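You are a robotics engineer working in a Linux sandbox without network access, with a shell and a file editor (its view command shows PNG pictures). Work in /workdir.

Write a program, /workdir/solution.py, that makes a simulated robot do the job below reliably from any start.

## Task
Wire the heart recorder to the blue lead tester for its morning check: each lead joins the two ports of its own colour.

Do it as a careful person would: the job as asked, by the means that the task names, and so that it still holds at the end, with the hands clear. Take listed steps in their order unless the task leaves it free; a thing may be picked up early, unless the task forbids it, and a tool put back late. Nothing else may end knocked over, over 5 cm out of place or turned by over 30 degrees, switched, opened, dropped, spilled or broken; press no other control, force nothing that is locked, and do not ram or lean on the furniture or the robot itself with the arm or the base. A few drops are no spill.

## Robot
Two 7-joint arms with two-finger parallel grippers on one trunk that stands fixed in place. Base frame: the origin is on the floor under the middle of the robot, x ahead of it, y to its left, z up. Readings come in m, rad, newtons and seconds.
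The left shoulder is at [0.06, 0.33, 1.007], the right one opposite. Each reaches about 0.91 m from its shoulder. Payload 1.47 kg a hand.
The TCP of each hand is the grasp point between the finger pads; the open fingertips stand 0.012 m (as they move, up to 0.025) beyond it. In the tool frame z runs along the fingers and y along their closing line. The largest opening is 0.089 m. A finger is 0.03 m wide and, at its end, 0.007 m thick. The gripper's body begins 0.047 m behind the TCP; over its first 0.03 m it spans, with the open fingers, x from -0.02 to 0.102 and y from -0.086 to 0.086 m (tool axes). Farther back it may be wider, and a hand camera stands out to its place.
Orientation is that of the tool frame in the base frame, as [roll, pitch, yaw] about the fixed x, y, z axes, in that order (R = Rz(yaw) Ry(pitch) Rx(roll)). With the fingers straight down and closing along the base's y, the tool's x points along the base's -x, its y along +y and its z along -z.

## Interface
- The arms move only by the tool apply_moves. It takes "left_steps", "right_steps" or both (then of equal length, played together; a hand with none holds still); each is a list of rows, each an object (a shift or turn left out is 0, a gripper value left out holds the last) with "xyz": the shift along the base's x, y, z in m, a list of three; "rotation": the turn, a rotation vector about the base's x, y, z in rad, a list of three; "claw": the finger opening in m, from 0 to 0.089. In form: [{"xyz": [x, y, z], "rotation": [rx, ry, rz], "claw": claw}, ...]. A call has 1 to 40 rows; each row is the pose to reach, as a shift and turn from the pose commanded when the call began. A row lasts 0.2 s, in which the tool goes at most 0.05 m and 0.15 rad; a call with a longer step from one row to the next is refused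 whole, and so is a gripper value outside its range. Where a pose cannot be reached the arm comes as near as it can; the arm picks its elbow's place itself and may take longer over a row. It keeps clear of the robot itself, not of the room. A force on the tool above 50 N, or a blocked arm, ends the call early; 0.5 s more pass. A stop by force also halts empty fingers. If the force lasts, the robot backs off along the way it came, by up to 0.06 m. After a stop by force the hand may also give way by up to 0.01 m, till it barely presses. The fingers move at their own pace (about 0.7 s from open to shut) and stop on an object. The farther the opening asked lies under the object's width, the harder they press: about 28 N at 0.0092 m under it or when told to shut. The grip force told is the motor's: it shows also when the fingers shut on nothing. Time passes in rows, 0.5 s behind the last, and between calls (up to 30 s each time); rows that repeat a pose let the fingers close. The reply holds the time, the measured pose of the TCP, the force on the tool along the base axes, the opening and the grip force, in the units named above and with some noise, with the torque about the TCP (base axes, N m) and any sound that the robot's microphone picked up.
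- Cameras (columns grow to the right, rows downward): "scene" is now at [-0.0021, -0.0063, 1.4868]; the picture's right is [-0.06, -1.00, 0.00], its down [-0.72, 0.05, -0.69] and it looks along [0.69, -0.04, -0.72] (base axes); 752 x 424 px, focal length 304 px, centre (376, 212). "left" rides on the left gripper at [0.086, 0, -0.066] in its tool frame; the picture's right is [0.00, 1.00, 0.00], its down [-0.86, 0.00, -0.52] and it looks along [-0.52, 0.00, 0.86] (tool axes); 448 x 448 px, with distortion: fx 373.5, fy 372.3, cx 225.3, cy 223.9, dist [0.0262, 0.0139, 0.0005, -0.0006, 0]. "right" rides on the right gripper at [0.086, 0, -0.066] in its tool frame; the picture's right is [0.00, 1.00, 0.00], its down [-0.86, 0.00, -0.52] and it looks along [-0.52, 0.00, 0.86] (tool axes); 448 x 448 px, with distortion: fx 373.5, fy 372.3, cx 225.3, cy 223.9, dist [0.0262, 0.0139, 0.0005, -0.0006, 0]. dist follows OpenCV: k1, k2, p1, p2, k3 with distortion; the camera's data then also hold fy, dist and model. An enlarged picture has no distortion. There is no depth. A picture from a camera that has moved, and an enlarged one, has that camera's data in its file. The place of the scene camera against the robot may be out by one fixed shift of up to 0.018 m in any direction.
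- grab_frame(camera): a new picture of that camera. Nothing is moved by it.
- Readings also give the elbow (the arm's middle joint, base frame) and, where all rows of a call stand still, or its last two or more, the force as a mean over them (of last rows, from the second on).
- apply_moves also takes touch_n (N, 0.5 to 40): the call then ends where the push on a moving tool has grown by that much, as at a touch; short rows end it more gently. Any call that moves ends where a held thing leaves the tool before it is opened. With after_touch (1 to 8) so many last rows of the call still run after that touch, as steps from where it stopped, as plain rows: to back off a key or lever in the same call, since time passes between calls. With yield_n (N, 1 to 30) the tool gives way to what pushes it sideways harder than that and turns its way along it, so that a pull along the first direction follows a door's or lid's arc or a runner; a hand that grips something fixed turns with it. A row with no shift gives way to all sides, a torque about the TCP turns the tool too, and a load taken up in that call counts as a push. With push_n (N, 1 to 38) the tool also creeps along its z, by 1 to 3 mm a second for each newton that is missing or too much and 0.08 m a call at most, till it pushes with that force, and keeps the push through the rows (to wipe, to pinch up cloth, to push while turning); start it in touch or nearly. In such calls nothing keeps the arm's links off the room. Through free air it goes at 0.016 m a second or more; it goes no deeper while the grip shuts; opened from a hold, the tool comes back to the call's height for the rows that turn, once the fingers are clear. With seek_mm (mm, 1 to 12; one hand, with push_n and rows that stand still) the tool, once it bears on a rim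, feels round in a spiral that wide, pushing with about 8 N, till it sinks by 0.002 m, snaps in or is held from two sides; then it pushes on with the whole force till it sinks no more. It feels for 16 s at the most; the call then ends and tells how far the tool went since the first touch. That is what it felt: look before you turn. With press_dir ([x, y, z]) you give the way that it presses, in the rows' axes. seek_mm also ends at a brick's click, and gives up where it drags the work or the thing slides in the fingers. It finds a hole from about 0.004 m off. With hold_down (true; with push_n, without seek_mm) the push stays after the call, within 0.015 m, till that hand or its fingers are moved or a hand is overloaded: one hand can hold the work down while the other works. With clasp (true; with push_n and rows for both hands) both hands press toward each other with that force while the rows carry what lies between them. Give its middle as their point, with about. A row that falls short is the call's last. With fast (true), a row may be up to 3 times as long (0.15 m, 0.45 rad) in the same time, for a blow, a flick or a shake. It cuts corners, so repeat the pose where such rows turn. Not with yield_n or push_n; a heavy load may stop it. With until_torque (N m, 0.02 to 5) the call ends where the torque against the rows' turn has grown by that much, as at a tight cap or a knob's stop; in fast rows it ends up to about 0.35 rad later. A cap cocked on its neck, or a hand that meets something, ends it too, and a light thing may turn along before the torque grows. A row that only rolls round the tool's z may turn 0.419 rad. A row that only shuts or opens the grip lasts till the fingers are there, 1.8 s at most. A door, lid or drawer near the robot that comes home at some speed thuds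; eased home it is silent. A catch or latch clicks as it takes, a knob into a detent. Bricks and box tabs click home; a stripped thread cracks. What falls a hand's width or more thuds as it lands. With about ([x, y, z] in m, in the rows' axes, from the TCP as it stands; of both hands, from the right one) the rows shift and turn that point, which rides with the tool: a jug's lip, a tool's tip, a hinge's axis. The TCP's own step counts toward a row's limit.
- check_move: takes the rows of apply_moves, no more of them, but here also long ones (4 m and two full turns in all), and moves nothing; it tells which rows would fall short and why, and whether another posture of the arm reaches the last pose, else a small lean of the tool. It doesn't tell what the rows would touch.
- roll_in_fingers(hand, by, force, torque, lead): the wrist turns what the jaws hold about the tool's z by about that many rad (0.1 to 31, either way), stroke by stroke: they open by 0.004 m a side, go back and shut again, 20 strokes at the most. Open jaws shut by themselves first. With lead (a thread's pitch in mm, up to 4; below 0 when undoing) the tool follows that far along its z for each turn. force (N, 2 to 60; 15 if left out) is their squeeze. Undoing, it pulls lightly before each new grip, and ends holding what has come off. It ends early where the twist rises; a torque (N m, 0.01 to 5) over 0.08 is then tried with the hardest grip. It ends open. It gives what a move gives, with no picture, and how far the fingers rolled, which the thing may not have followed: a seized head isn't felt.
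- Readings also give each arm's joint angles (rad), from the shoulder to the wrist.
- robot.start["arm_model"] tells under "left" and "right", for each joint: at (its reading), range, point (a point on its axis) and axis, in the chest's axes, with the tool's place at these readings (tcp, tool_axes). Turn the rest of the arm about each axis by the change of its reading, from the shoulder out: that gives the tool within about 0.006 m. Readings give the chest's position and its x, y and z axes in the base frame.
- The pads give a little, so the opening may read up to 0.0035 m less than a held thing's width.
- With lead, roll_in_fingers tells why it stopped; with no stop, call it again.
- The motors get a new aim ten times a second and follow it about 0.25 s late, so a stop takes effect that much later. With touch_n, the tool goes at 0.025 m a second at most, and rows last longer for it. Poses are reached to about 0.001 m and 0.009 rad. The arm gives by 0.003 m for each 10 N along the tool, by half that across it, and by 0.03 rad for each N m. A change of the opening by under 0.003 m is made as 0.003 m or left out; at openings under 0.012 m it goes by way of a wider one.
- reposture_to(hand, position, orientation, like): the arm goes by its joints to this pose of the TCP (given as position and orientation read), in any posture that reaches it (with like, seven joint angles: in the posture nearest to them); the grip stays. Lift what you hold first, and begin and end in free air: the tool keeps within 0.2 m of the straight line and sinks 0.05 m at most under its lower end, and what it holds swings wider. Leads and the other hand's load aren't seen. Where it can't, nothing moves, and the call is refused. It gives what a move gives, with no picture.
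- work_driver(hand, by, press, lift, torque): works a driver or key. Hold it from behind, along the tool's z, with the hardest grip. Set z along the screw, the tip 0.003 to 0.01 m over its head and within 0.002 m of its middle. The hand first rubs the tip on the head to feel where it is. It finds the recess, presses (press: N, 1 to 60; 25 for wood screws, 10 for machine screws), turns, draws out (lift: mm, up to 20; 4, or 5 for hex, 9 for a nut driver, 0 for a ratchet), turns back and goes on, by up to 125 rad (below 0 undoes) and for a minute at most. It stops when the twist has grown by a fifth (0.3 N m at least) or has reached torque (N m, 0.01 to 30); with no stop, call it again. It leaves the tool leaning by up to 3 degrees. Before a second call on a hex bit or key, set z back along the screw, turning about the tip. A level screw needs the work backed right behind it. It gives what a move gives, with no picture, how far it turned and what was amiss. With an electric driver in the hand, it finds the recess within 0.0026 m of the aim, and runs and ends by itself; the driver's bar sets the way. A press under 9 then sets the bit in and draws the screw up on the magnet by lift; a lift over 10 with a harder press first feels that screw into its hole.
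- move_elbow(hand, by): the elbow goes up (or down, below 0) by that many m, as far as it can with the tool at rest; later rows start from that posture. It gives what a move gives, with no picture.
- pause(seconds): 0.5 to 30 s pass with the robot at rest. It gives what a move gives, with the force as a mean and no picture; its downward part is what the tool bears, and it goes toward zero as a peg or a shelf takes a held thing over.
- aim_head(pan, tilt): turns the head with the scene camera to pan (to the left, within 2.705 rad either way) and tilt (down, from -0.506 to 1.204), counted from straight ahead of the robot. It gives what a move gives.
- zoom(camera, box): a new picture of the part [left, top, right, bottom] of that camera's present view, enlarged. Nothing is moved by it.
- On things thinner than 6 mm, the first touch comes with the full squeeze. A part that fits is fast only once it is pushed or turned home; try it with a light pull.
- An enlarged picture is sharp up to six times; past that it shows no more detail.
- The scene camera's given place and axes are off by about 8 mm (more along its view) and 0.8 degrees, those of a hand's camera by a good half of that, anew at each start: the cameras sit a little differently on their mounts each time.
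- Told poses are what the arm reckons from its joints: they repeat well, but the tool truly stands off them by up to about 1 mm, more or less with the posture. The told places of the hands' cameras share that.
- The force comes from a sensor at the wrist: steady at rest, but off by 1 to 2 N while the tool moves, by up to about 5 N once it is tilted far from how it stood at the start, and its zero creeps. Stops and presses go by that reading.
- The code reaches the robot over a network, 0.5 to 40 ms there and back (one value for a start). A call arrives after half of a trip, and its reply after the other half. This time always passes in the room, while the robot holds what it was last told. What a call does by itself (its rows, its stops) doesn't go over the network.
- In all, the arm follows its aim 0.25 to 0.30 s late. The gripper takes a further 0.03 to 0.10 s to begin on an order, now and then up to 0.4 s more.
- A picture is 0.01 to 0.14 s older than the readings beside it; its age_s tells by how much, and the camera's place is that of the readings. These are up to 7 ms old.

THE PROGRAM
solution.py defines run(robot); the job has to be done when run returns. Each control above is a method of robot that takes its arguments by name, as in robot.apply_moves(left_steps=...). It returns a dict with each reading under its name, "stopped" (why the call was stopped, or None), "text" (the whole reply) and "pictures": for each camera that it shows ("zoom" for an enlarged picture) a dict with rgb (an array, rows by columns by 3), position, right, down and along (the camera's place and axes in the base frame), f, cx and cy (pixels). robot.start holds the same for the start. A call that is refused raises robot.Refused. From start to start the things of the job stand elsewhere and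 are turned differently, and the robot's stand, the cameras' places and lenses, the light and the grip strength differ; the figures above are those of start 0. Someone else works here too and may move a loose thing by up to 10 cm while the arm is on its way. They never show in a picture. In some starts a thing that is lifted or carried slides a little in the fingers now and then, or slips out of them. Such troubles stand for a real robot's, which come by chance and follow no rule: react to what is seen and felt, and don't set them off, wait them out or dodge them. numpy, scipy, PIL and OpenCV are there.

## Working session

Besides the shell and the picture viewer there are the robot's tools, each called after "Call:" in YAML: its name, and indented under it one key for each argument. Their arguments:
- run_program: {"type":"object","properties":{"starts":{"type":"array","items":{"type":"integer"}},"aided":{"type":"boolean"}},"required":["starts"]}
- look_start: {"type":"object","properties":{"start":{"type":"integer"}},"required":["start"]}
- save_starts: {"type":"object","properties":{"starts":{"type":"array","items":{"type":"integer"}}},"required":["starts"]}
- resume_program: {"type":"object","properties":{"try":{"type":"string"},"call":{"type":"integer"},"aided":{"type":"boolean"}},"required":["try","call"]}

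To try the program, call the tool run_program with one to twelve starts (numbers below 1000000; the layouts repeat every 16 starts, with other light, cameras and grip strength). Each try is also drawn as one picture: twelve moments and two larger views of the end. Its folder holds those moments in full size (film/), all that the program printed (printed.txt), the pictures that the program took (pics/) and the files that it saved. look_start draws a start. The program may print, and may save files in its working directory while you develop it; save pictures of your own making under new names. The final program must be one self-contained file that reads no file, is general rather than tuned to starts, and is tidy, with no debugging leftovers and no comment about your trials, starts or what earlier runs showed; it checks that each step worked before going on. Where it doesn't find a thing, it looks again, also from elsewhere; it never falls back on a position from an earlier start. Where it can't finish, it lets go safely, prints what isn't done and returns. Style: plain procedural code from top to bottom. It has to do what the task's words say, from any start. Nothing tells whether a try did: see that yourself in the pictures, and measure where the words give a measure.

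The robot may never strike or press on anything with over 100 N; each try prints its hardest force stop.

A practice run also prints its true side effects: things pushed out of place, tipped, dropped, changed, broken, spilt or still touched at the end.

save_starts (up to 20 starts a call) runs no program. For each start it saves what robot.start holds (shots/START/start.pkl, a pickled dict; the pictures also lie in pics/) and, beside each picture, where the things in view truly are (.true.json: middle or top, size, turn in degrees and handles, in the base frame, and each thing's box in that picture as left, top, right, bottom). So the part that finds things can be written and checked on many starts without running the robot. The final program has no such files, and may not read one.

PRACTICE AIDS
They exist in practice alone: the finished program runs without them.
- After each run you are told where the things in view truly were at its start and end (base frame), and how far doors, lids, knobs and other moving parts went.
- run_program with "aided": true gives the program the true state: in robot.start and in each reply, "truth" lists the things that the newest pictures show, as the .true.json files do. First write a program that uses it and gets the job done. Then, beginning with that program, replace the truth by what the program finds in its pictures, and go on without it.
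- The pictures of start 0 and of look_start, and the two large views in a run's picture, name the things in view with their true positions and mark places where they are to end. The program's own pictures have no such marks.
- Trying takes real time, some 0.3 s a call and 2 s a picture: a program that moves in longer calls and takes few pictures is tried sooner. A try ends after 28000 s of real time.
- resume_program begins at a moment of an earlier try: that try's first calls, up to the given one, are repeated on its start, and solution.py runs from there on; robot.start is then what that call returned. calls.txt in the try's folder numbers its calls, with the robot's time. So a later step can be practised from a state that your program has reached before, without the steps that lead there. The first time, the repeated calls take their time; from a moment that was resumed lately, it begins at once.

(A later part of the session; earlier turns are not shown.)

View /workdir/dev/scene0.png

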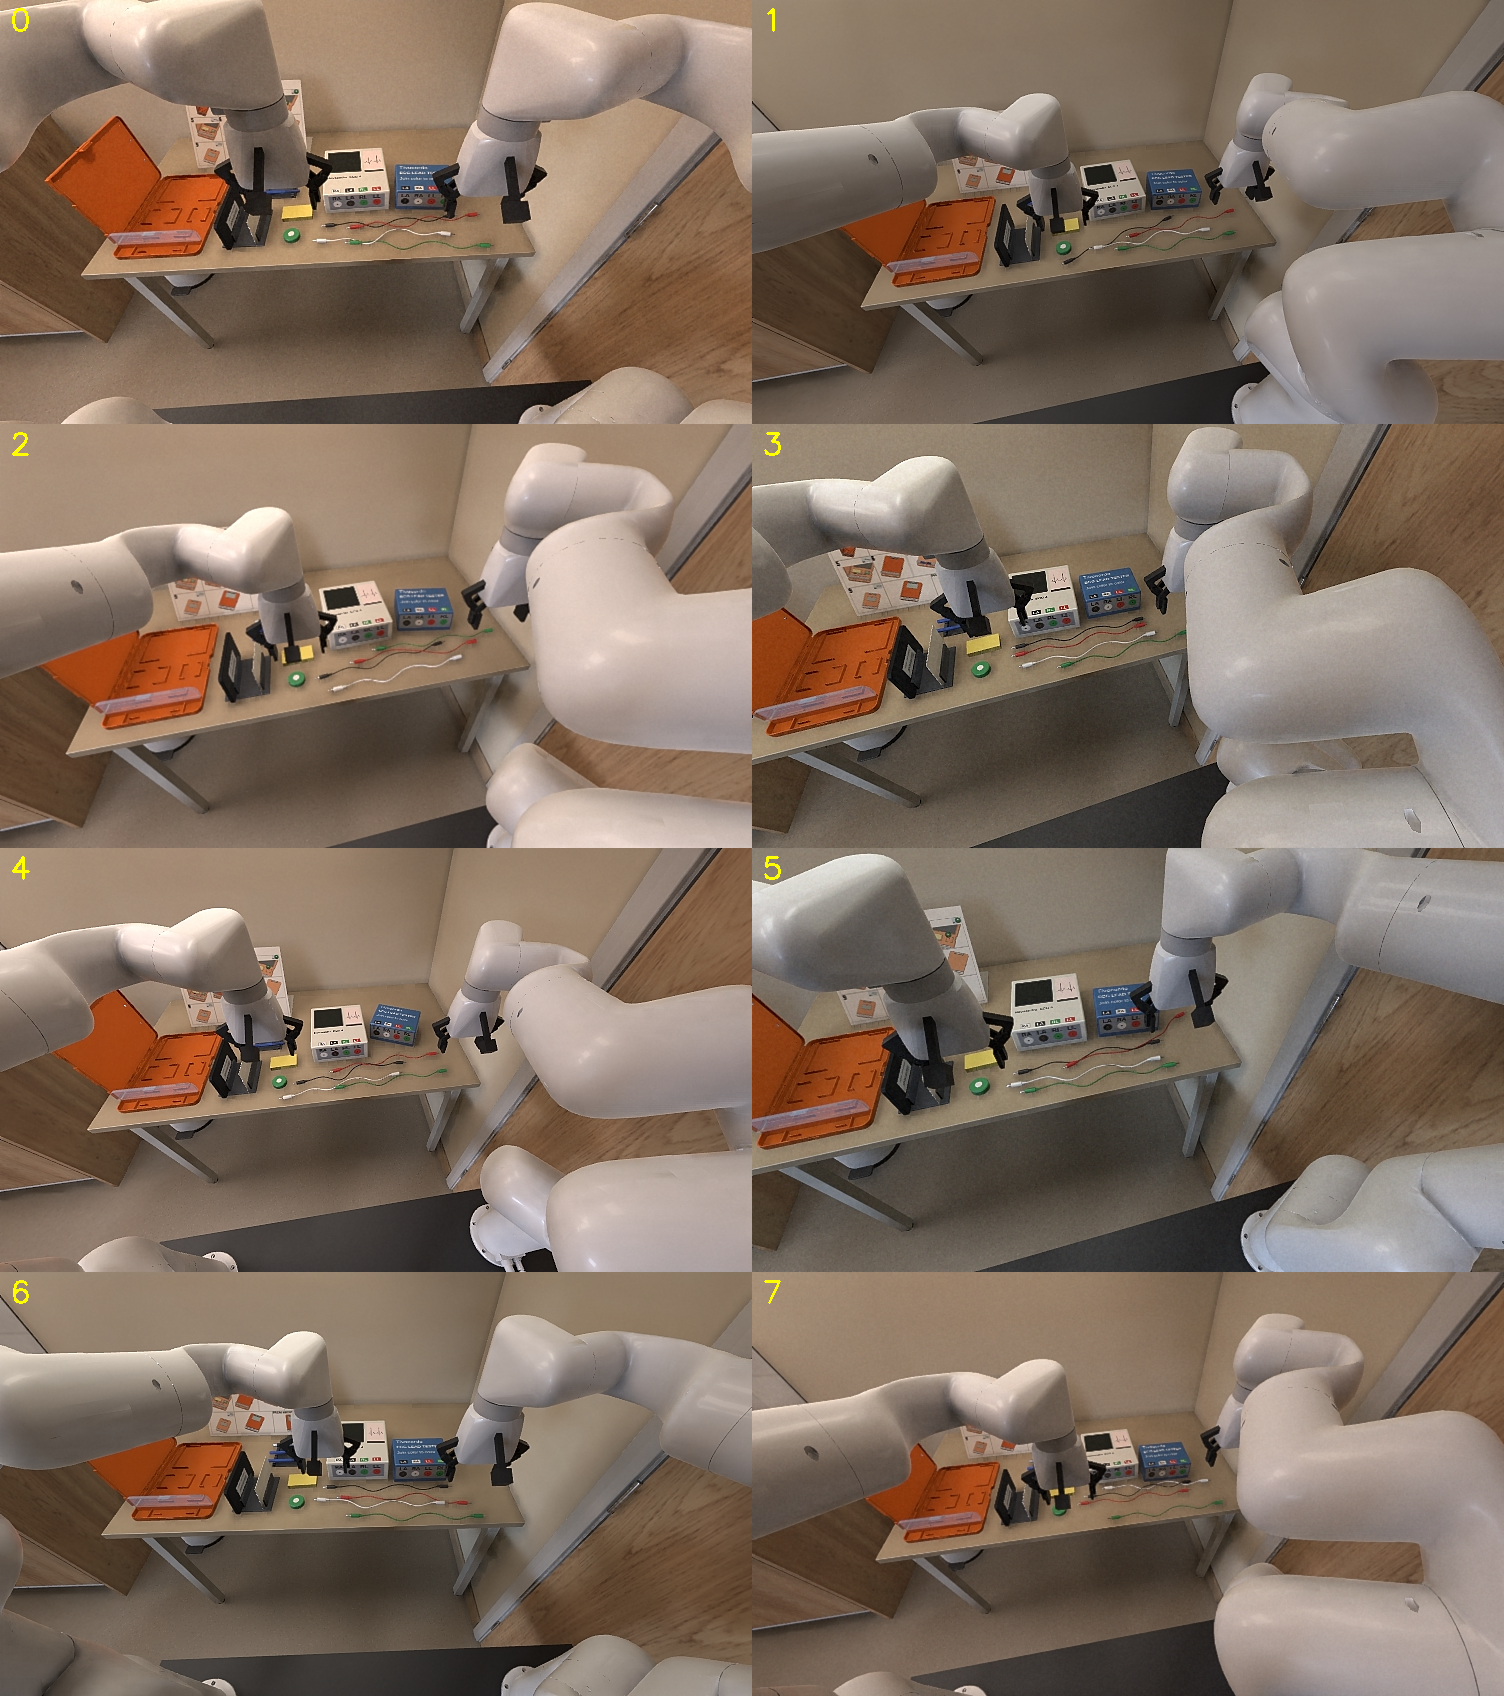

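View /workdir/dev/scene1.png

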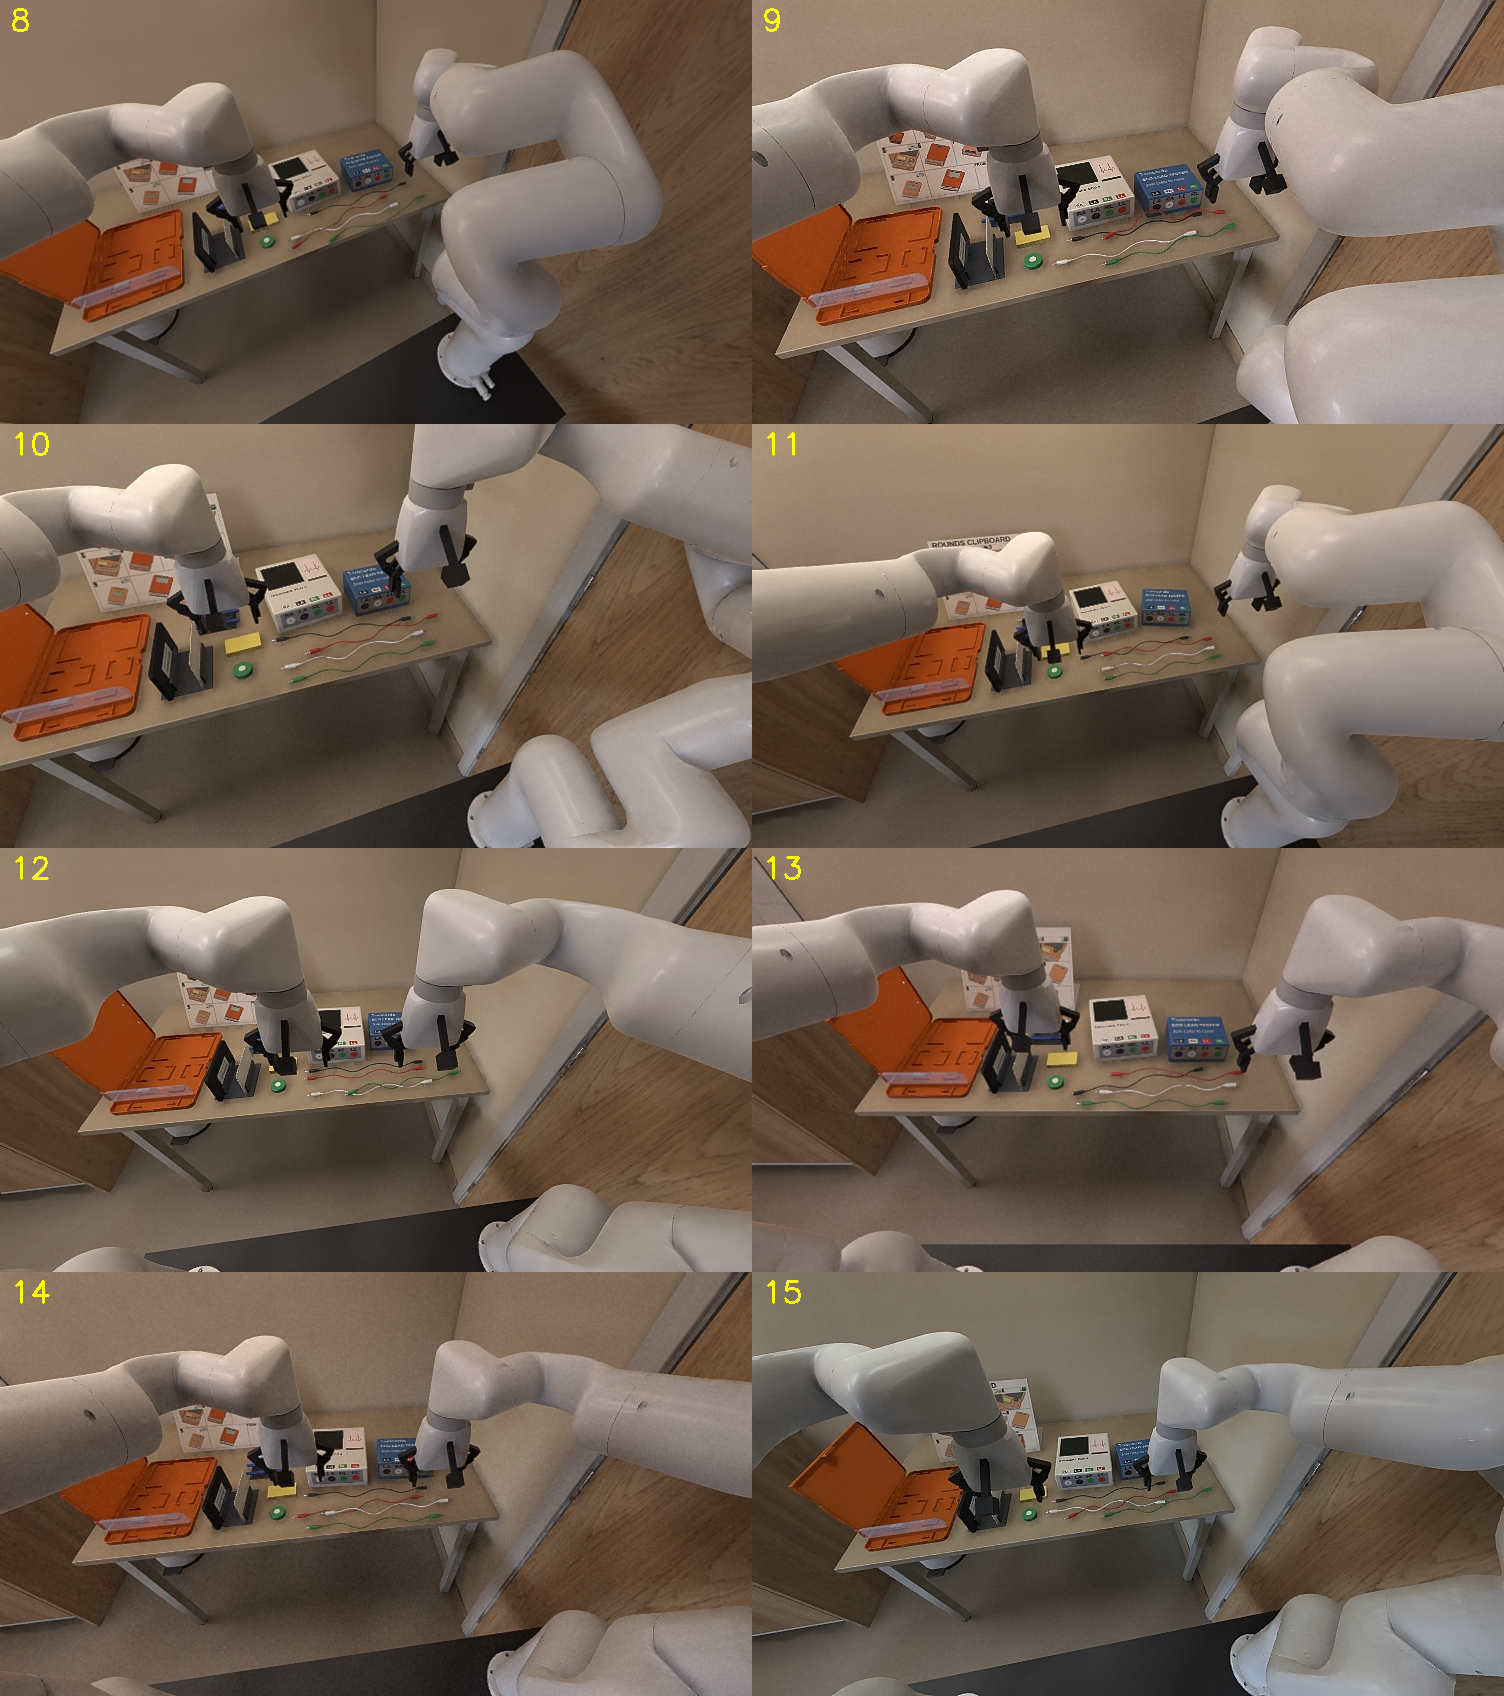

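```bash
cd /workdir; cat > solution.py <<'E'
import numpy as np, time, pickle
from scipy.spatial.transform import Rotation as Rot
DOWN = np.array([[-1.,0,0],[0,1,0],[0,0,-1]])
def run(robot):
    last={'r':robot.start}
    def pose(h):
        r=last['r']
        return np.array(r[h+'_position']), Rot.from_euler('xyz',r[h+'_orientation']).as_matrix()
    def move(h,p,R,claw=None,**kw):
        p0,R0=pose(h)
        d=np.array(p)-p0; w=Rot.from_matrix(R@R0.T).as_rotvec()
        n=int(max(1,np.ceil(np.linalg.norm(d)/0.04),np.ceil(np.linalg.norm(w)/0.14)))
        rows=[{'xyz':list(d*(i+1)/n),'rotation':list(w*(i+1)/n)} for i in range(n)]
        if claw is not None:
            for r in rows: r['claw']=claw
        t=time.time()
        r=robot.apply_moves(**{h+'_steps':rows},**kw)
        last['r']=r
        print('move',h,p,'->',r[h+'_position'],r[h+'_orientation'],r['stopped'],list(r['pictures']),time.time()-t)
        return r
    def ry(a): return Rot.from_euler('y',a,degrees=True).as_matrix()
    def rz(a): return Rot.from_euler('z',a,degrees=True).as_matrix()
    print(robot.start.get('truth'))
    print([m for m in dir(robot) if not m.startswith('_')])
    r=move('left',[0.35,0.3,1.1],DOWN)
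    print(r['text']); print(r.keys())
    r=move('right',[0.56,-0.13,0.98],DOWN)
    r=robot.grab_frame(camera='right'); print(r['text']); print(r.get('truth'))
    r=robot.zoom(camera='scene',box=[300,130,500,260]); print(r['text']); print({k:(v if k!='rgb' else v.shape) for k,v in r['pictures']['zoom'].items()}); print(r.get('truth'))
    r=move('right',[0.62,-0.22,0.84],ry(-30)@DOWN)
    r=robot.grab_frame(camera='right');print(r.get('truth'))
    r=robot.zoom(camera='right',box=[112,112,336,336]); print(r['text']); print({k:(v if k!='rgb' else v.shape) for k,v in r['pictures']['zoom'].items()})
    r=robot.zoom(camera='right',box=[0,0,448,448]); print(r['text']); print({k:(v if k!='rgb' else v.shape) for k,v in r['pictures']['zoom'].items()})
    r=move('right',[0.62,-0.0,0.84],ry(-30)@DOWN)
    r=robot.grab_frame(camera='right');print(r.get('truth'))
    r=robot.zoom(camera='right',box=[112,112,336,336])
    r=move('right',[0.59,0.04,0.83],rz(90)@DOWN)
    r=robot.grab_frame(camera='right')
    r=robot.zoom(camera='right',box=[112,112,336,336])
    r=robot.zoom(camera='scene',box=[250,100,500,260])
    r=move('right',[0.59,0.04,0.83],rz(90)@DOWN,claw=0.012)
    r=robot.pause(seconds=1)
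    print(r['text'])
    r=robot.grab_frame(camera='right')
    r=robot.zoom(camera='scene',box=[290,150,410,260])
E
```

```text
(no output)
```

Call:
run_program:
  starts: [0]
  aided: true

```text
start 0: the program ran to its end; ended at 14 s after 19 calls; force stops 0; side effects: none; picture: runs/002_start0/film.png
truly, at the start (base frame, m): green lead middle [0.546, -0.152, 0.742]; green plug middle [0.564, 0.042, 0.746], turned -119.0 degrees; green plug middle [0.529, -0.347, 0.746], turned 0.0 degrees; white lead middle [0.585, -0.051, 0.743]; white plug middle [0.576, 0.14, 0.746], turned -2.0 degrees; white plug middle [0.581, -0.242, 0.746], turned -10.0 degrees; red lead middle [0.638, -0.152, 0.743]; red plug middle [0.624, 0.041, 0.746], turned -4.0 degrees; red plug middle [0.654, -0.345, 0.746], turned 76.0 degrees; black lead middle [0.642, -0.077, 0.743]; black plug middle [0.637, 0.119, 0.746], turned 14.0 degrees; black plug middle [0.654, -0.272, 0.746], turned -23.0 degrees; round tape measure middle [0.6, 0.23, 0.749], turned -90.0 degrees
truly, at the end (base frame, m): green lead middle [0.546, -0.152, 0.742]; green plug middle [0.564, 0.042, 0.746], turned -119.0 degrees; green plug middle [0.529, -0.347, 0.746], turned 0.0 degrees; white lead middle [0.585, -0.051, 0.743]; white plug middle [0.576, 0.14, 0.746], turned -2.0 degrees; white plug middle [0.581, -0.242, 0.746], turned -10.0 degrees; red lead middle [0.638, -0.152, 0.743]; red plug middle [0.624, 0.041, 0.746], turned -4.0 degrees; red plug middle [0.654, -0.345, 0.746], turned 76.0 degrees; black lead middle [0.642, -0.077, 0.743]; black plug middle [0.637, 0.119, 0.746], turned 14.0 degrees; black plug middle [0.654, -0.272, 0.746], turned -23.0 degrees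; round tape measure middle [0.6, 0.23, 0.749], turned -90.0 degrees; heart recorder middle [0.815, 0.031, 0.783], turned -88.0 degrees; thick memo pad middle [0.695, 0.223, 0.748], turned -87.0 degrees; lead tester middle [0.759, -0.194, 0.782], turned -94.0 degrees
.743], 'corners': [[0.652, -0.321, 0.746], [0.652, -0.321, 0.746], [0.626, 0.017, 0.747], [0.626, 0.017, 0.747]], 'top_z': 0.747}, {'name': 'red plug', 'centre': [0.624, 0.041, 0.746], 'size': [0.012, 0.012, 0.052], 'yaw': -4.0, 'tilt': 89, 'foot_top_z': [0.739, 0.754]}, {'name': 'red plug', 'centre': [0.654, -0.345, 0.746], 'size': [0.012, 0.012, 0.052], 'yaw': 76.0, 'tilt': 90, 'foot_top_z': [0.74, 0.752]}, {'name': 'black lead', 'centre': [0.642, -0.077, 0.743], 'corners': [[0.651, -0.248, 0.747], [0.651, -0.248, 0.747], [0.638, 0.095, 0.746], [0.638, 0.095, 0.746]], 'top_z': 0.747}, {'name': 'black plug', 'centre': [0.637, 0.119, 0.746], 'size': [0.012, 0.012, 0.052], 'yaw': 14.0, 'tilt': 90, 'foot_top_z': [0.74, 0.752]}, {'name': 'black plug', 'centre': [0.654, -0.272, 0.746], 'size': [0.012, 0.012, 0.052], 'yaw': -23.0, 'tilt': 89, 'foot_top_z': [0.739, 0.753]}, {'name': 'heart recorder', 'centre': [0.815, 0.031, 0.783], 'size': [0.21, 0.24, 0.085], 'yaw': -88.0, 'tilt': 0, 'foot_top_z': [0.74, 0.825]}, {'name': 'lead tester', 'centre': [0.759, -0.194, 0.782], 'size': [0.186, 0.14, 0.085], 'yaw': -94.0, 'tilt': 0, 'foot_top_z': [0.74, 0.825]}, {'name': 'round tape measure', 'centre': [0.6, 0.23, 0.749], 'size': [0.05, 0.05, 0.018], 'yaw': -90.0, 'tilt': 0, 'foot_top_z': [0.74, 0.757]}, {'name': 'thick memo pad', 'centre': [0.695, 0.223, 0.748], 'size': [0.096, 0.054, 0.016], 'yaw': -87.0, 'tilt': 0, 'foot_top_z': [0.74, 0.756]}]
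move right [0.59, 0.04, 0.83] -> [0.5994, 0.0275, 0.834] [-3.056, 0.136, -1.988] None [] 1.8573639392852783
move right [0.59, 0.04, 0.83] -> [0.5988, 0.0282, 0.8336] [-3.056, 0.134, -1.99] None [] 0.5707275867462158
time_s: 14.4
left_position: [0.3495, 0.2998, 1.1]
left_orientation: [3.141, 0.0, 3.142]
left_force: [0.3, -0.1, -0.2]
left_mean force: [0.24, -0.08, -0.14]
left_ft_torque: [0.02, 0.04, 0.0]
left_finger_gap: 0.089
left_gripper_force: 0.0
left_joint angles: [0.801, -0.723, -0.443, 2.201, -0.288, 1.613, -2.695]
left_elbow: [-0.034, 0.4592, 1.2581]
right_position: [0.5987, 0.0283, 0.8336]
right_orientation: [-3.056, 0.134, -1.99]
right_force: [0.2, 0.1, 0.1]
right_mean force: [0.14, 0.09, -0.04]
right_ft_torque: [-0.01, 0.03, 0.0]
right_finger_gap: 0.0115
right_gripper_force: 0.1
right_joint angles: [-0.283, 1.44, 1.593, 1.506, -1.538, 1.475, -3.058]
right_elbow: [0.353, -0.3609, 1.047]
chest position: [-0.0, -0.0, 1.0071]
chest axes: [[1.0, 0.0, 0.0], [0.0, 1.0, 0.0], [0.0, 0.0, 1.0]]
head pan, tilt: [-0.063, 0.806]
```

```bash
cd /workdir; ls runs/002_start0 runs/002_start0/*/; cat runs/002_start0/calls.txt; grep -v "^\[{" runs/002_start0/printed.txt | cut -c1-700
```

```text
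runs/002_start0:
calls.txt
film
film.png
pics
printed.txt
solution.py

runs/002_start0/film/:
00_0s.png
01_0s.png
02_7s.png
03_7s.png
04_7s.png
05_7s.png
06_12s.png
07_12s.png
08_12s.png
09_12s.png
10_14s.png
11_14s.png

runs/002_start0/pics/:
000_left.json
000_left.png
000_right.json
000_right.png
000_scene.json
000_scene.png
003_right.json
003_right.png
004_zoom.json
004_zoom.png
007_right.json
007_right.png
008_zoom.json
008_zoom.png
009_zoom.json
009_zoom.png
011_right.json
011_right.png
012_zoom.json
012_zoom.png
015_right.json
015_right.png
016_zoom.json
016_zoom.png
017_zoom.json
017_zoom.png
020_right.json
020_right.png
021_zoom.json
021_zoom.png
1 1.8 s apply_moves
2 4.5 s apply_moves
3 4.5 s grab_frame
4 4.5 s zoom
5 6.9 s apply_moves
6 6.9 s grab_frame
7 6.9 s zoom
8 6.9 s zoom
9 9.5 s apply_moves
10 9.5 s grab_frame
11 9.5 s zoom
12 12.1 s apply_moves
13 12.1 s grab_frame
14 12.1 s zoom
15 12.2 s zoom
16 12.9 s apply_moves
17 14.4 s pause
18 14.4 s grab_frame
19 14.4 s zoom
['Refused', 'start']
move left [0.35, 0.3, 1.1] -> [0.3495, 0.3005, 1.1002] [-3.14, 0.0, 3.142] None [] 1.2326335906982422
time_s: 1.8
left_position: [0.3495, 0.3005, 1.1002]
left_orientation: [-3.14, 0.0, 3.142]
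left_force: [0.0, -0.3, 0.1]
left_ft_torque: [0.04, -0.02, 0.0]
left_finger_gap: 0.089
left_gripper_force: 0.1
left_joint angles: [0.801, -0.724, -0.443, 2.201, -0.288, 1.614, -2.697]
left_elbow: [-0.0339, 0.4601, 1.2579]
right_position: [0.3453, -0.1847, 1.1043]
right_orientation: [3.141, 0.0, 3.141]
right_force: [-0.3, -0.1, 0.0]
right_ft_torque: [0.03, -0.04, -0.01]
right_finger_gap: 0.089
right_gripper_force: 0.0
right_joint angles: [0.436, -0.524, 0.024, 2.133, 0.012, 1.532, -2.684]
right_elbow: [-0.0319, -0.372, 1.2871]
left joints allow a turn about the tool's z of: [1.571, -6.283]
chest position: [-0.0, -0.0, 1.0071]
chest axes: [[1.0, 0.0001, 0.0], [-0.0001, 1.0, 0.0], [0.0, 0.0, 1.0]]
head pan, tilt: [-0.063, 0.806]
dict_keys(['stopped', 'text', 'time_s', 'left_position', 'left_orientation', 'left_force', 'left_ft_torque', 'left_finger_gap', 'left_gripper_force', 'left_joint angles', 'left_elbow', 'right_position', 'right_orientation', 'right_force', 'right_ft_torque', 'right_finger_gap', 'right_gripper_force', 'right_joint angles', 'right_elbow', "left joints allow a turn about the tool's z of", 'chest position', 'chest axes', 'head pan, tilt', 'truth', 'pictures'])
move right [0.56, -0.13, 0.98] -> [0.5595, -0.1302, 0.9811] [3.141, 0.0, 3.14] None [] 1.8214046955108643
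taken
3.26 times; it has an f, cx and cy of its own
{'position': array([-0.0021, -0.0063,  1.4868]), 'right': array([-0.0625, -0.998 ,  0.    ]), 'down': array([-0.7203,  0.0451, -0.6922]), 'along': array([ 0.6909, -0.0433, -0.7217]), 'f': 991.1, 'cx': 297.7, 'cy': 267.4, 'age_s': 0.043, 'rgb': (424, 752, 3)}
move right [0.62, -0.22, 0.84] -> [0.6209, -0.2195, 0.8386] [-3.14, 0.524, 3.142] None [] 1.6107063293457031
2.00 times; it has an f, cx and cy of its own
{'position': array([ 0.5125, -0.2191,  0.8525]), 'right': array([ 5.0e-04,  1.0e+00, -1.4e-03]), 'down': array([0.4818, 0.001 , 0.8763]), 'along': array([ 0.8763, -0.0011, -0.4818]), 'f': 746.6, 'cx': 226.4, 'cy': 223.8, 'age_s': 0.023, 'rgb': (448, 448, 3)}
1.01 times; it has an f, cx and cy of its own
{'position': array([ 0.5125, -0.2191,  0.8525]), 'right': array([ 5.0e-04,  1.0e+00, -1.4e-03]), 'down': array([0.4818, 0.001 , 0.8763]), 'along': array([ 0.8763, -0.0011, -0.4818]), 'f': 376.4, 'cx': 224.9, 'cy': 224.0, 'age_s': 0.033, 'rgb': (448, 448, 3)}
move right [0.62, -0.0, 0.84] -> [0.6193, -0.0011, 0.8403] [-3.138, 0.524, 3.142] None [] 1.6782467365264893
move right [0.59, 0.04, 0.83] -> [0.5994, 0.0275, 0.834] [-3.056, 0.136, -1.988] None [] 1.8573639392852783
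move right [0.59, 0.04, 0.83] -> [0.5988, 0.0282, 0.8336] [-3.056, 0.134, -1.99] None [] 0.5707275867462158
time_s: 14.4
left_position: [0.3495, 0.2998, 1.1]
left_orientation: [3.141, 0.0, 3.142]
left_force: [0.3, -0.1, -0.2]
left_mean force: [0.24, -0.08, -0.14]
left_ft_torque: [0.02, 0.04, 0.0]
left_finger_gap: 0.089
left_gripper_force: 0.0
left_joint angles: [0.801, -0.723, -0.443, 2.201, -0.288, 1.613, -2.695]
left_elbow: [-0.034, 0.4592, 1.2581]
right_position: [0.5987, 0.0283, 0.8336]
right_orientation: [-3.056, 0.134, -1.99]
right_force: [0.2, 0.1, 0.1]
right_mean force: [0.14, 0.09, -0.04]
right_ft_torque: [-0.01, 0.03, 0.0]
right_finger_gap: 0.0115
right_gripper_force: 0.1
right_joint angles: [-0.283, 1.44, 1.593, 1.506, -1.538, 1.475, -3.058]
right_elbow: [0.353, -0.3609, 1.047]
chest position: [-0.0, -0.0, 1.0071]
chest axes: [[1.0, 0.0, 0.0], [0.0, 1.0, 0.0], [0.0, 0.0, 1.0]]
head pan, tilt: [-0.063, 0.806]
```

View /workdir/runs/002_start0/film.png

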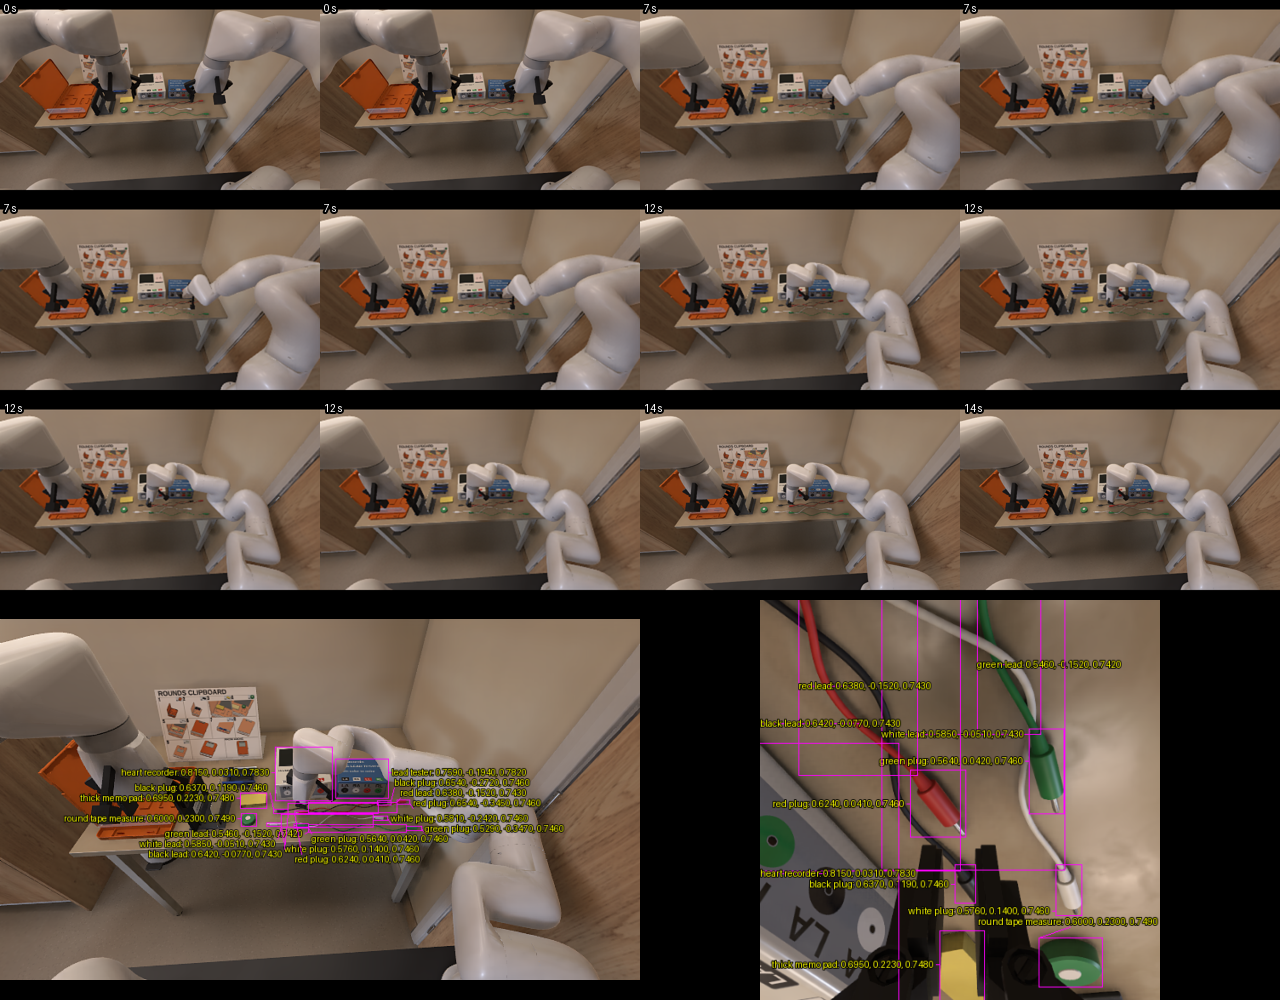

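```bash
cd /workdir; cat > dev/mont.py <<'E'
import sys, numpy as np, cv2
from PIL import Image
# usage: mont.py out cols scale files...
out=sys.argv[1]; cols=int(sys.argv[2]); sc=float(sys.argv[3]); fs=sys.argv[4:]
ims=[]
for f in fs:
    im=np.array(Image.open(f).convert('RGB'))
    if sc!=1: im=cv2.resize(im,None,fx=sc,fy=sc,interpolation=cv2.INTER_CUBIC if sc>1 else cv2.INTER_AREA)
    im=im.copy(); cv2.putText(im,'/'.join(f.split('/')[-1:])[:-4],(4,14),0,0.45,(255,255,0),1)
    ims.append(im)
H=max(i.shape[0] for i in ims); W=max(i.shape[1] for i in ims)
rows=(len(ims)+cols-1)//cols
m=np.zeros((rows*H,cols*W,3),np.uint8)
for k,im in enumerate(ims):
    m[(k//cols)*H:(k//cols)*H+im.shape[0],(k%cols)*W:(k%cols)*W+im.shape[1]]=im
Image.fromarray(m).save(out)
E
P=runs/002_start0/pics; python3 dev/mont.py dev/a.png 3 1 $P/003_right.png $P/007_right.png $P/008_zoom.png $P/009_zoom.png $P/011_right.png $P/012_zoom.png $P/015_right.png $P/016_zoom.png $P/020_right.png;  python3 dev/mont.py dev/b.png 2 1 $P/004_zoom.png $P/017_zoom.png $P/021_zoom.png
```

```text
(no output)
```

View /workdir/dev/a.png

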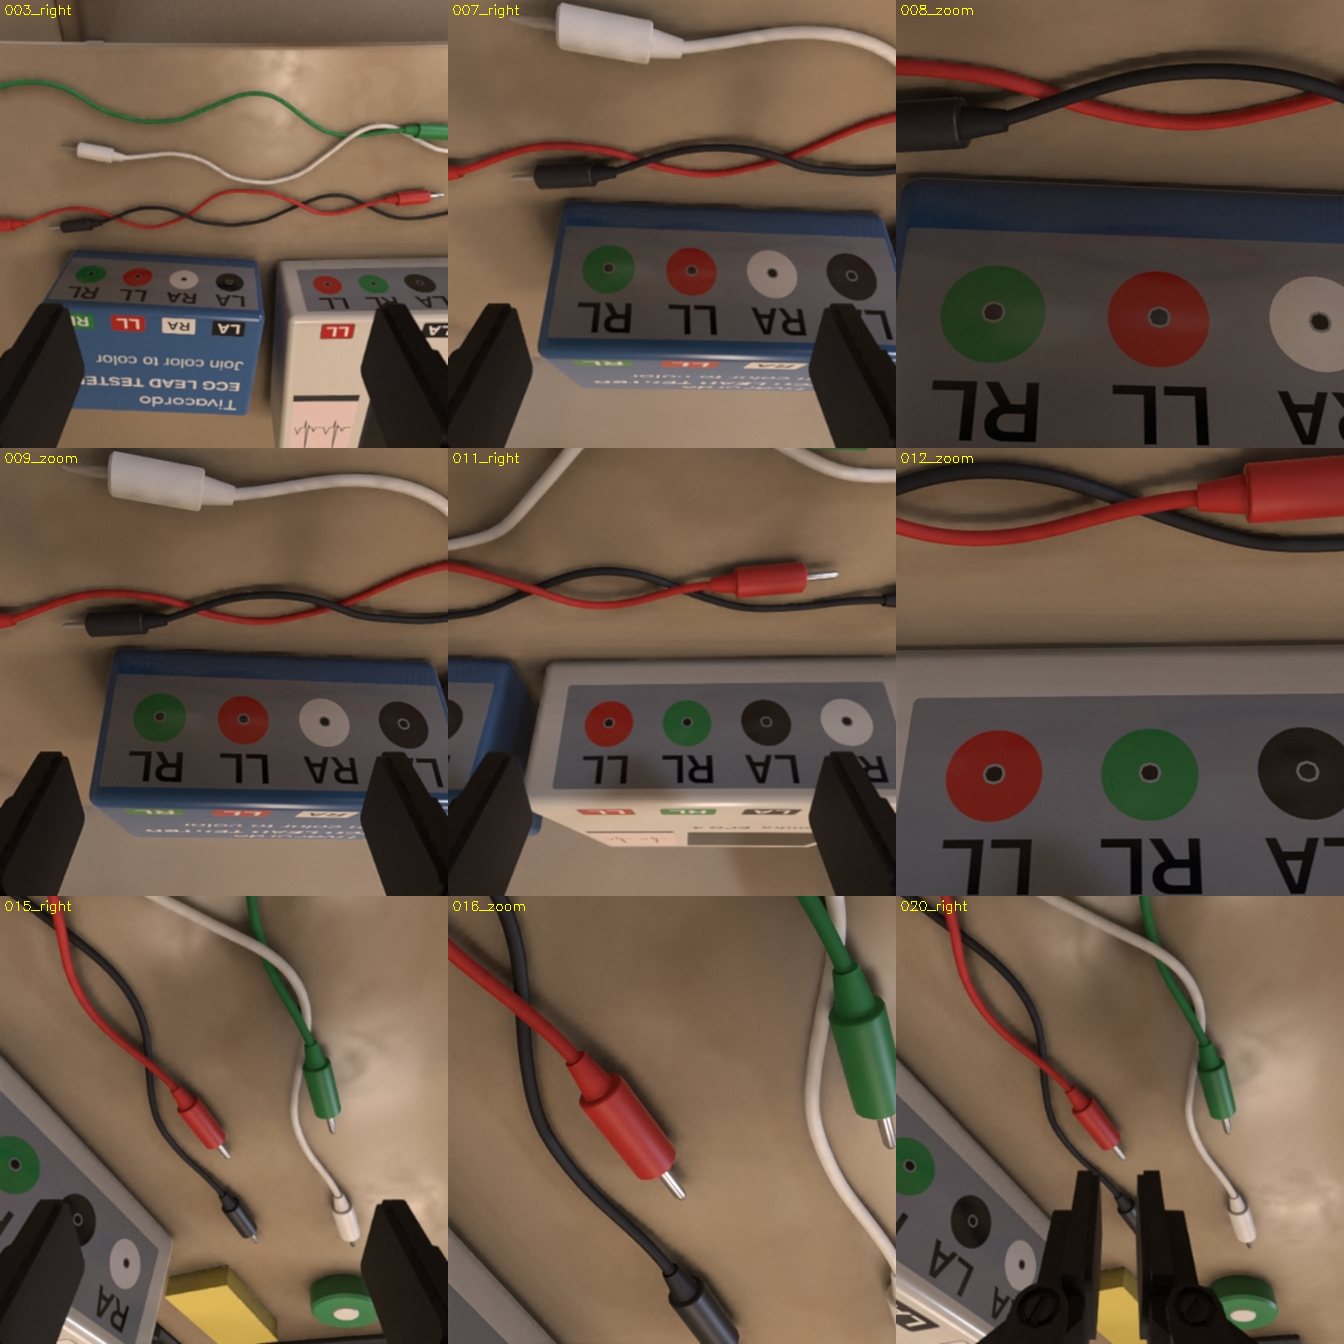

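View /workdir/dev/b.png

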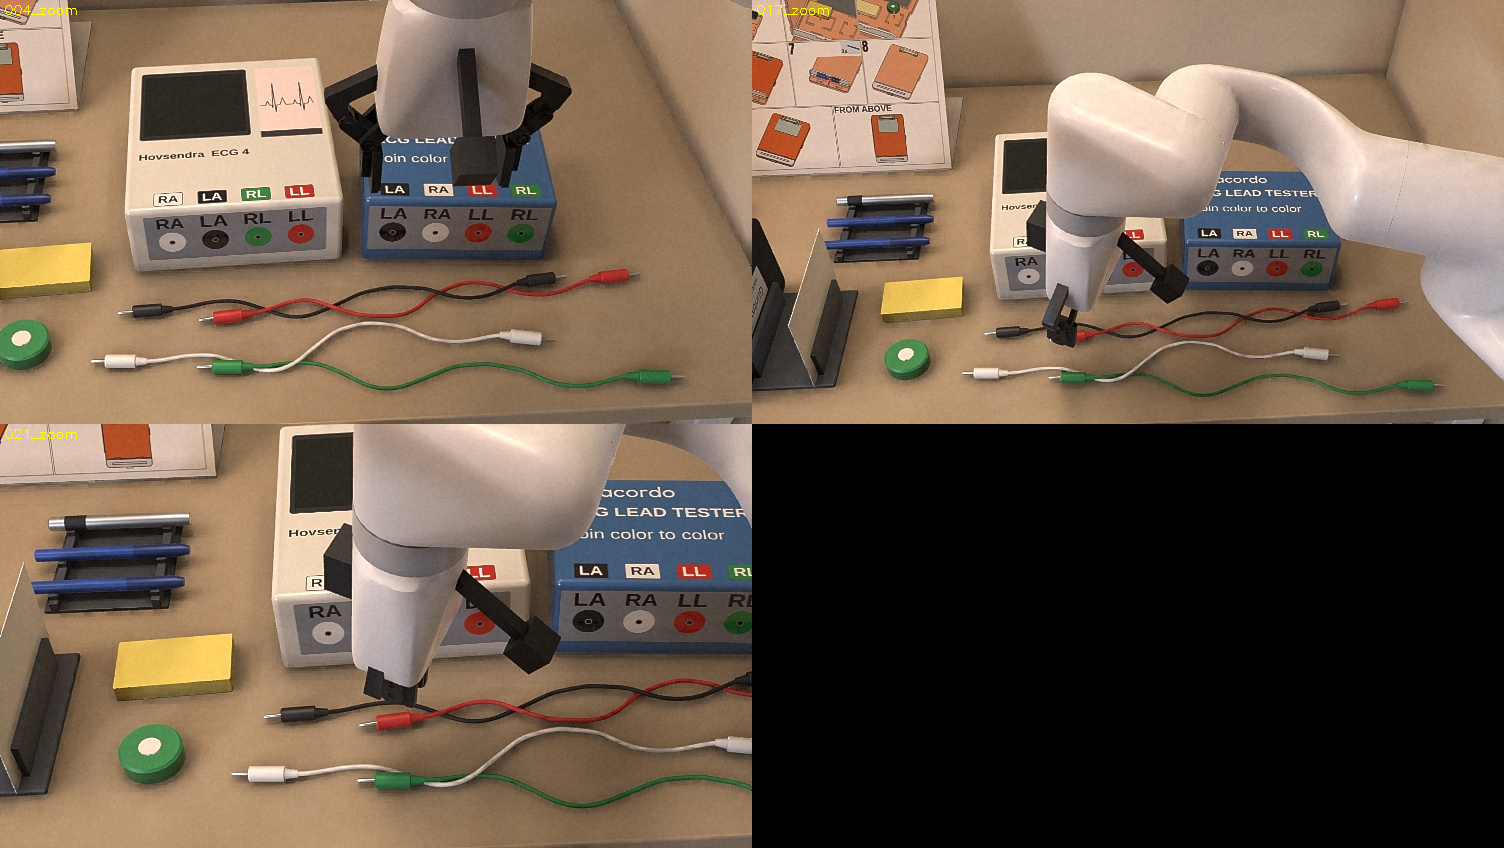

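```bash
cd /workdir; cat > dev/util.py <<'E'
import json, pickle, numpy as np, cv2
from PIL import Image
from scipy.spatial.transform import Rotation as Rot
def load(path):
    if path.endswith('.png'): path=path[:-4]
    d=json.load(open(path+'.json'))
    for k in ('position','right','down','along','dist'):
        if k in d: d[k]=np.array(d[k],float)
    d['rgb']=np.array(Image.open(path+'.png').convert('RGB'))
    return d
def K(p): return np.array([[p['f'],0,p['cx']],[0,p.get('fy',p['f']),p['cy']],[0,0,1.]])
def axes(p): return np.array([p['right'],p['down'],p['along']]).T
def ray(p,u,v):
    q=cv2.undistortPoints(np.array([[[u,v]]],float),K(p),p.get('dist',np.zeros(5)))[0,0]
    d=axes(p)@np.array([q[0],q[1],1]); return d/np.linalg.norm(d)
def proj(p,X):
    c=(np.atleast_2d(X)-p['position'])@axes(p)
    return cv2.projectPoints(c,np.zeros(3),np.zeros(3),K(p),p.get('dist',np.zeros(5)))[0][:,0]
def tri(obs):
    A=np.zeros((3,3));b=np.zeros(3)
    for p,u,v in obs:
        d=ray(p,u,v);M=np.eye(3)-np.outer(d,d);A+=M;b+=M@p['position']
    return np.linalg.solve(A,b)
def onz(p,u,v,z):
    d=ray(p,u,v); return p['position']+d*(z-p['position'][2])/d[2]
def save(name,im): Image.fromarray(np.clip(im,0,255).astype(np.uint8)).save(name)
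E
cat > dev/m1.py <<'E'
from util import *
P='/workdir/runs/002_start0/pics/'
a=load(P+'003_right');b=load(P+'007_right');c=load(P+'011_right')
for n,(u,v),(u2,v2) in [('g',(90.5,273.5),(608-448,268)),('r',(137,276),(691.5-448,270.5)),('w',(183.5,279),(772-448,272.5)),('k',(229,282),(852-448,275))]:
    print(n,tri([(a,u,v),(b,u2,v2)]).round(4))
for n,(u,v),(u2,v2) in [('r',(327,285),(609-448,723-448)),('g',(373,284),(687-448,722.5-448)),('k',(419,283),(766-448,721.5-448))]:
    print(n,tri([(a,u,v),(c,u2,v2)]).round(4))
z=load(P+'016_zoom')
for u,v in [(575-448,1058-896),(600-448,1088-896),(662-448,1168-896),(683-448,1197-896)]:
    print(onz(z,u,v,0.746).round(4))
for u,v in [(712-448,587-448),(735-448,583-448),(806-448,577-448),(838-448,575-448)]:
    print(onz(c,u,v,0.746).round(4))
E
cd dev; python3 m1.py
```

```text
g [ 0.6851 -0.251   0.7824]
r [ 0.6881 -0.2097  0.7825]
w [ 0.6926 -0.1682  0.7816]
k [ 0.6959 -0.1265  0.7816]
r [ 0.6995 -0.0357  0.7816]
g [0.6978 0.0059 0.782 ]
k [0.6964 0.0474 0.7818]
[0.6278 0.0175 0.746 ]
[0.6264 0.0272 0.746 ]
[0.6235 0.0558 0.746 ]
[0.6226 0.0672 0.746 ]
[0.6328 0.0154 0.746 ]
[0.6304 0.0248 0.746 ]
[0.6269 0.0533 0.746 ]
[0.6258 0.0658 0.746 ]
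```

```bash
cd /workdir/dev; cat > m2.py <<'E'
from util import *
a=load('/workdir/shots/0/pics/000_scene')
for uv in [(487,380),(478,330),(470,300),(500,410)]: print('floor',onz(a,*uv,0).round(3))
for uv in [(535,254),(463,128),(83,274),(300,131)]: print('table',onz(a,*uv,0.74).round(3))
im=cv2.resize(a['rgb'],None,fx=2,fy=2,interpolation=cv2.INTER_CUBIC); save('a.png',im)
E
python3 m2.py
```

```text
floor [ 0.361 -0.522  0.   ]
floor [ 0.583 -0.548  0.   ]
floor [ 0.744 -0.553  0.   ]
floor [ 0.246 -0.54   0.   ]
table [ 0.508 -0.517  0.74 ]
table [ 1.226 -0.488  0.74 ]
table [0.521 0.797 0.74 ]
table [1.247 0.263 0.74 ]
```

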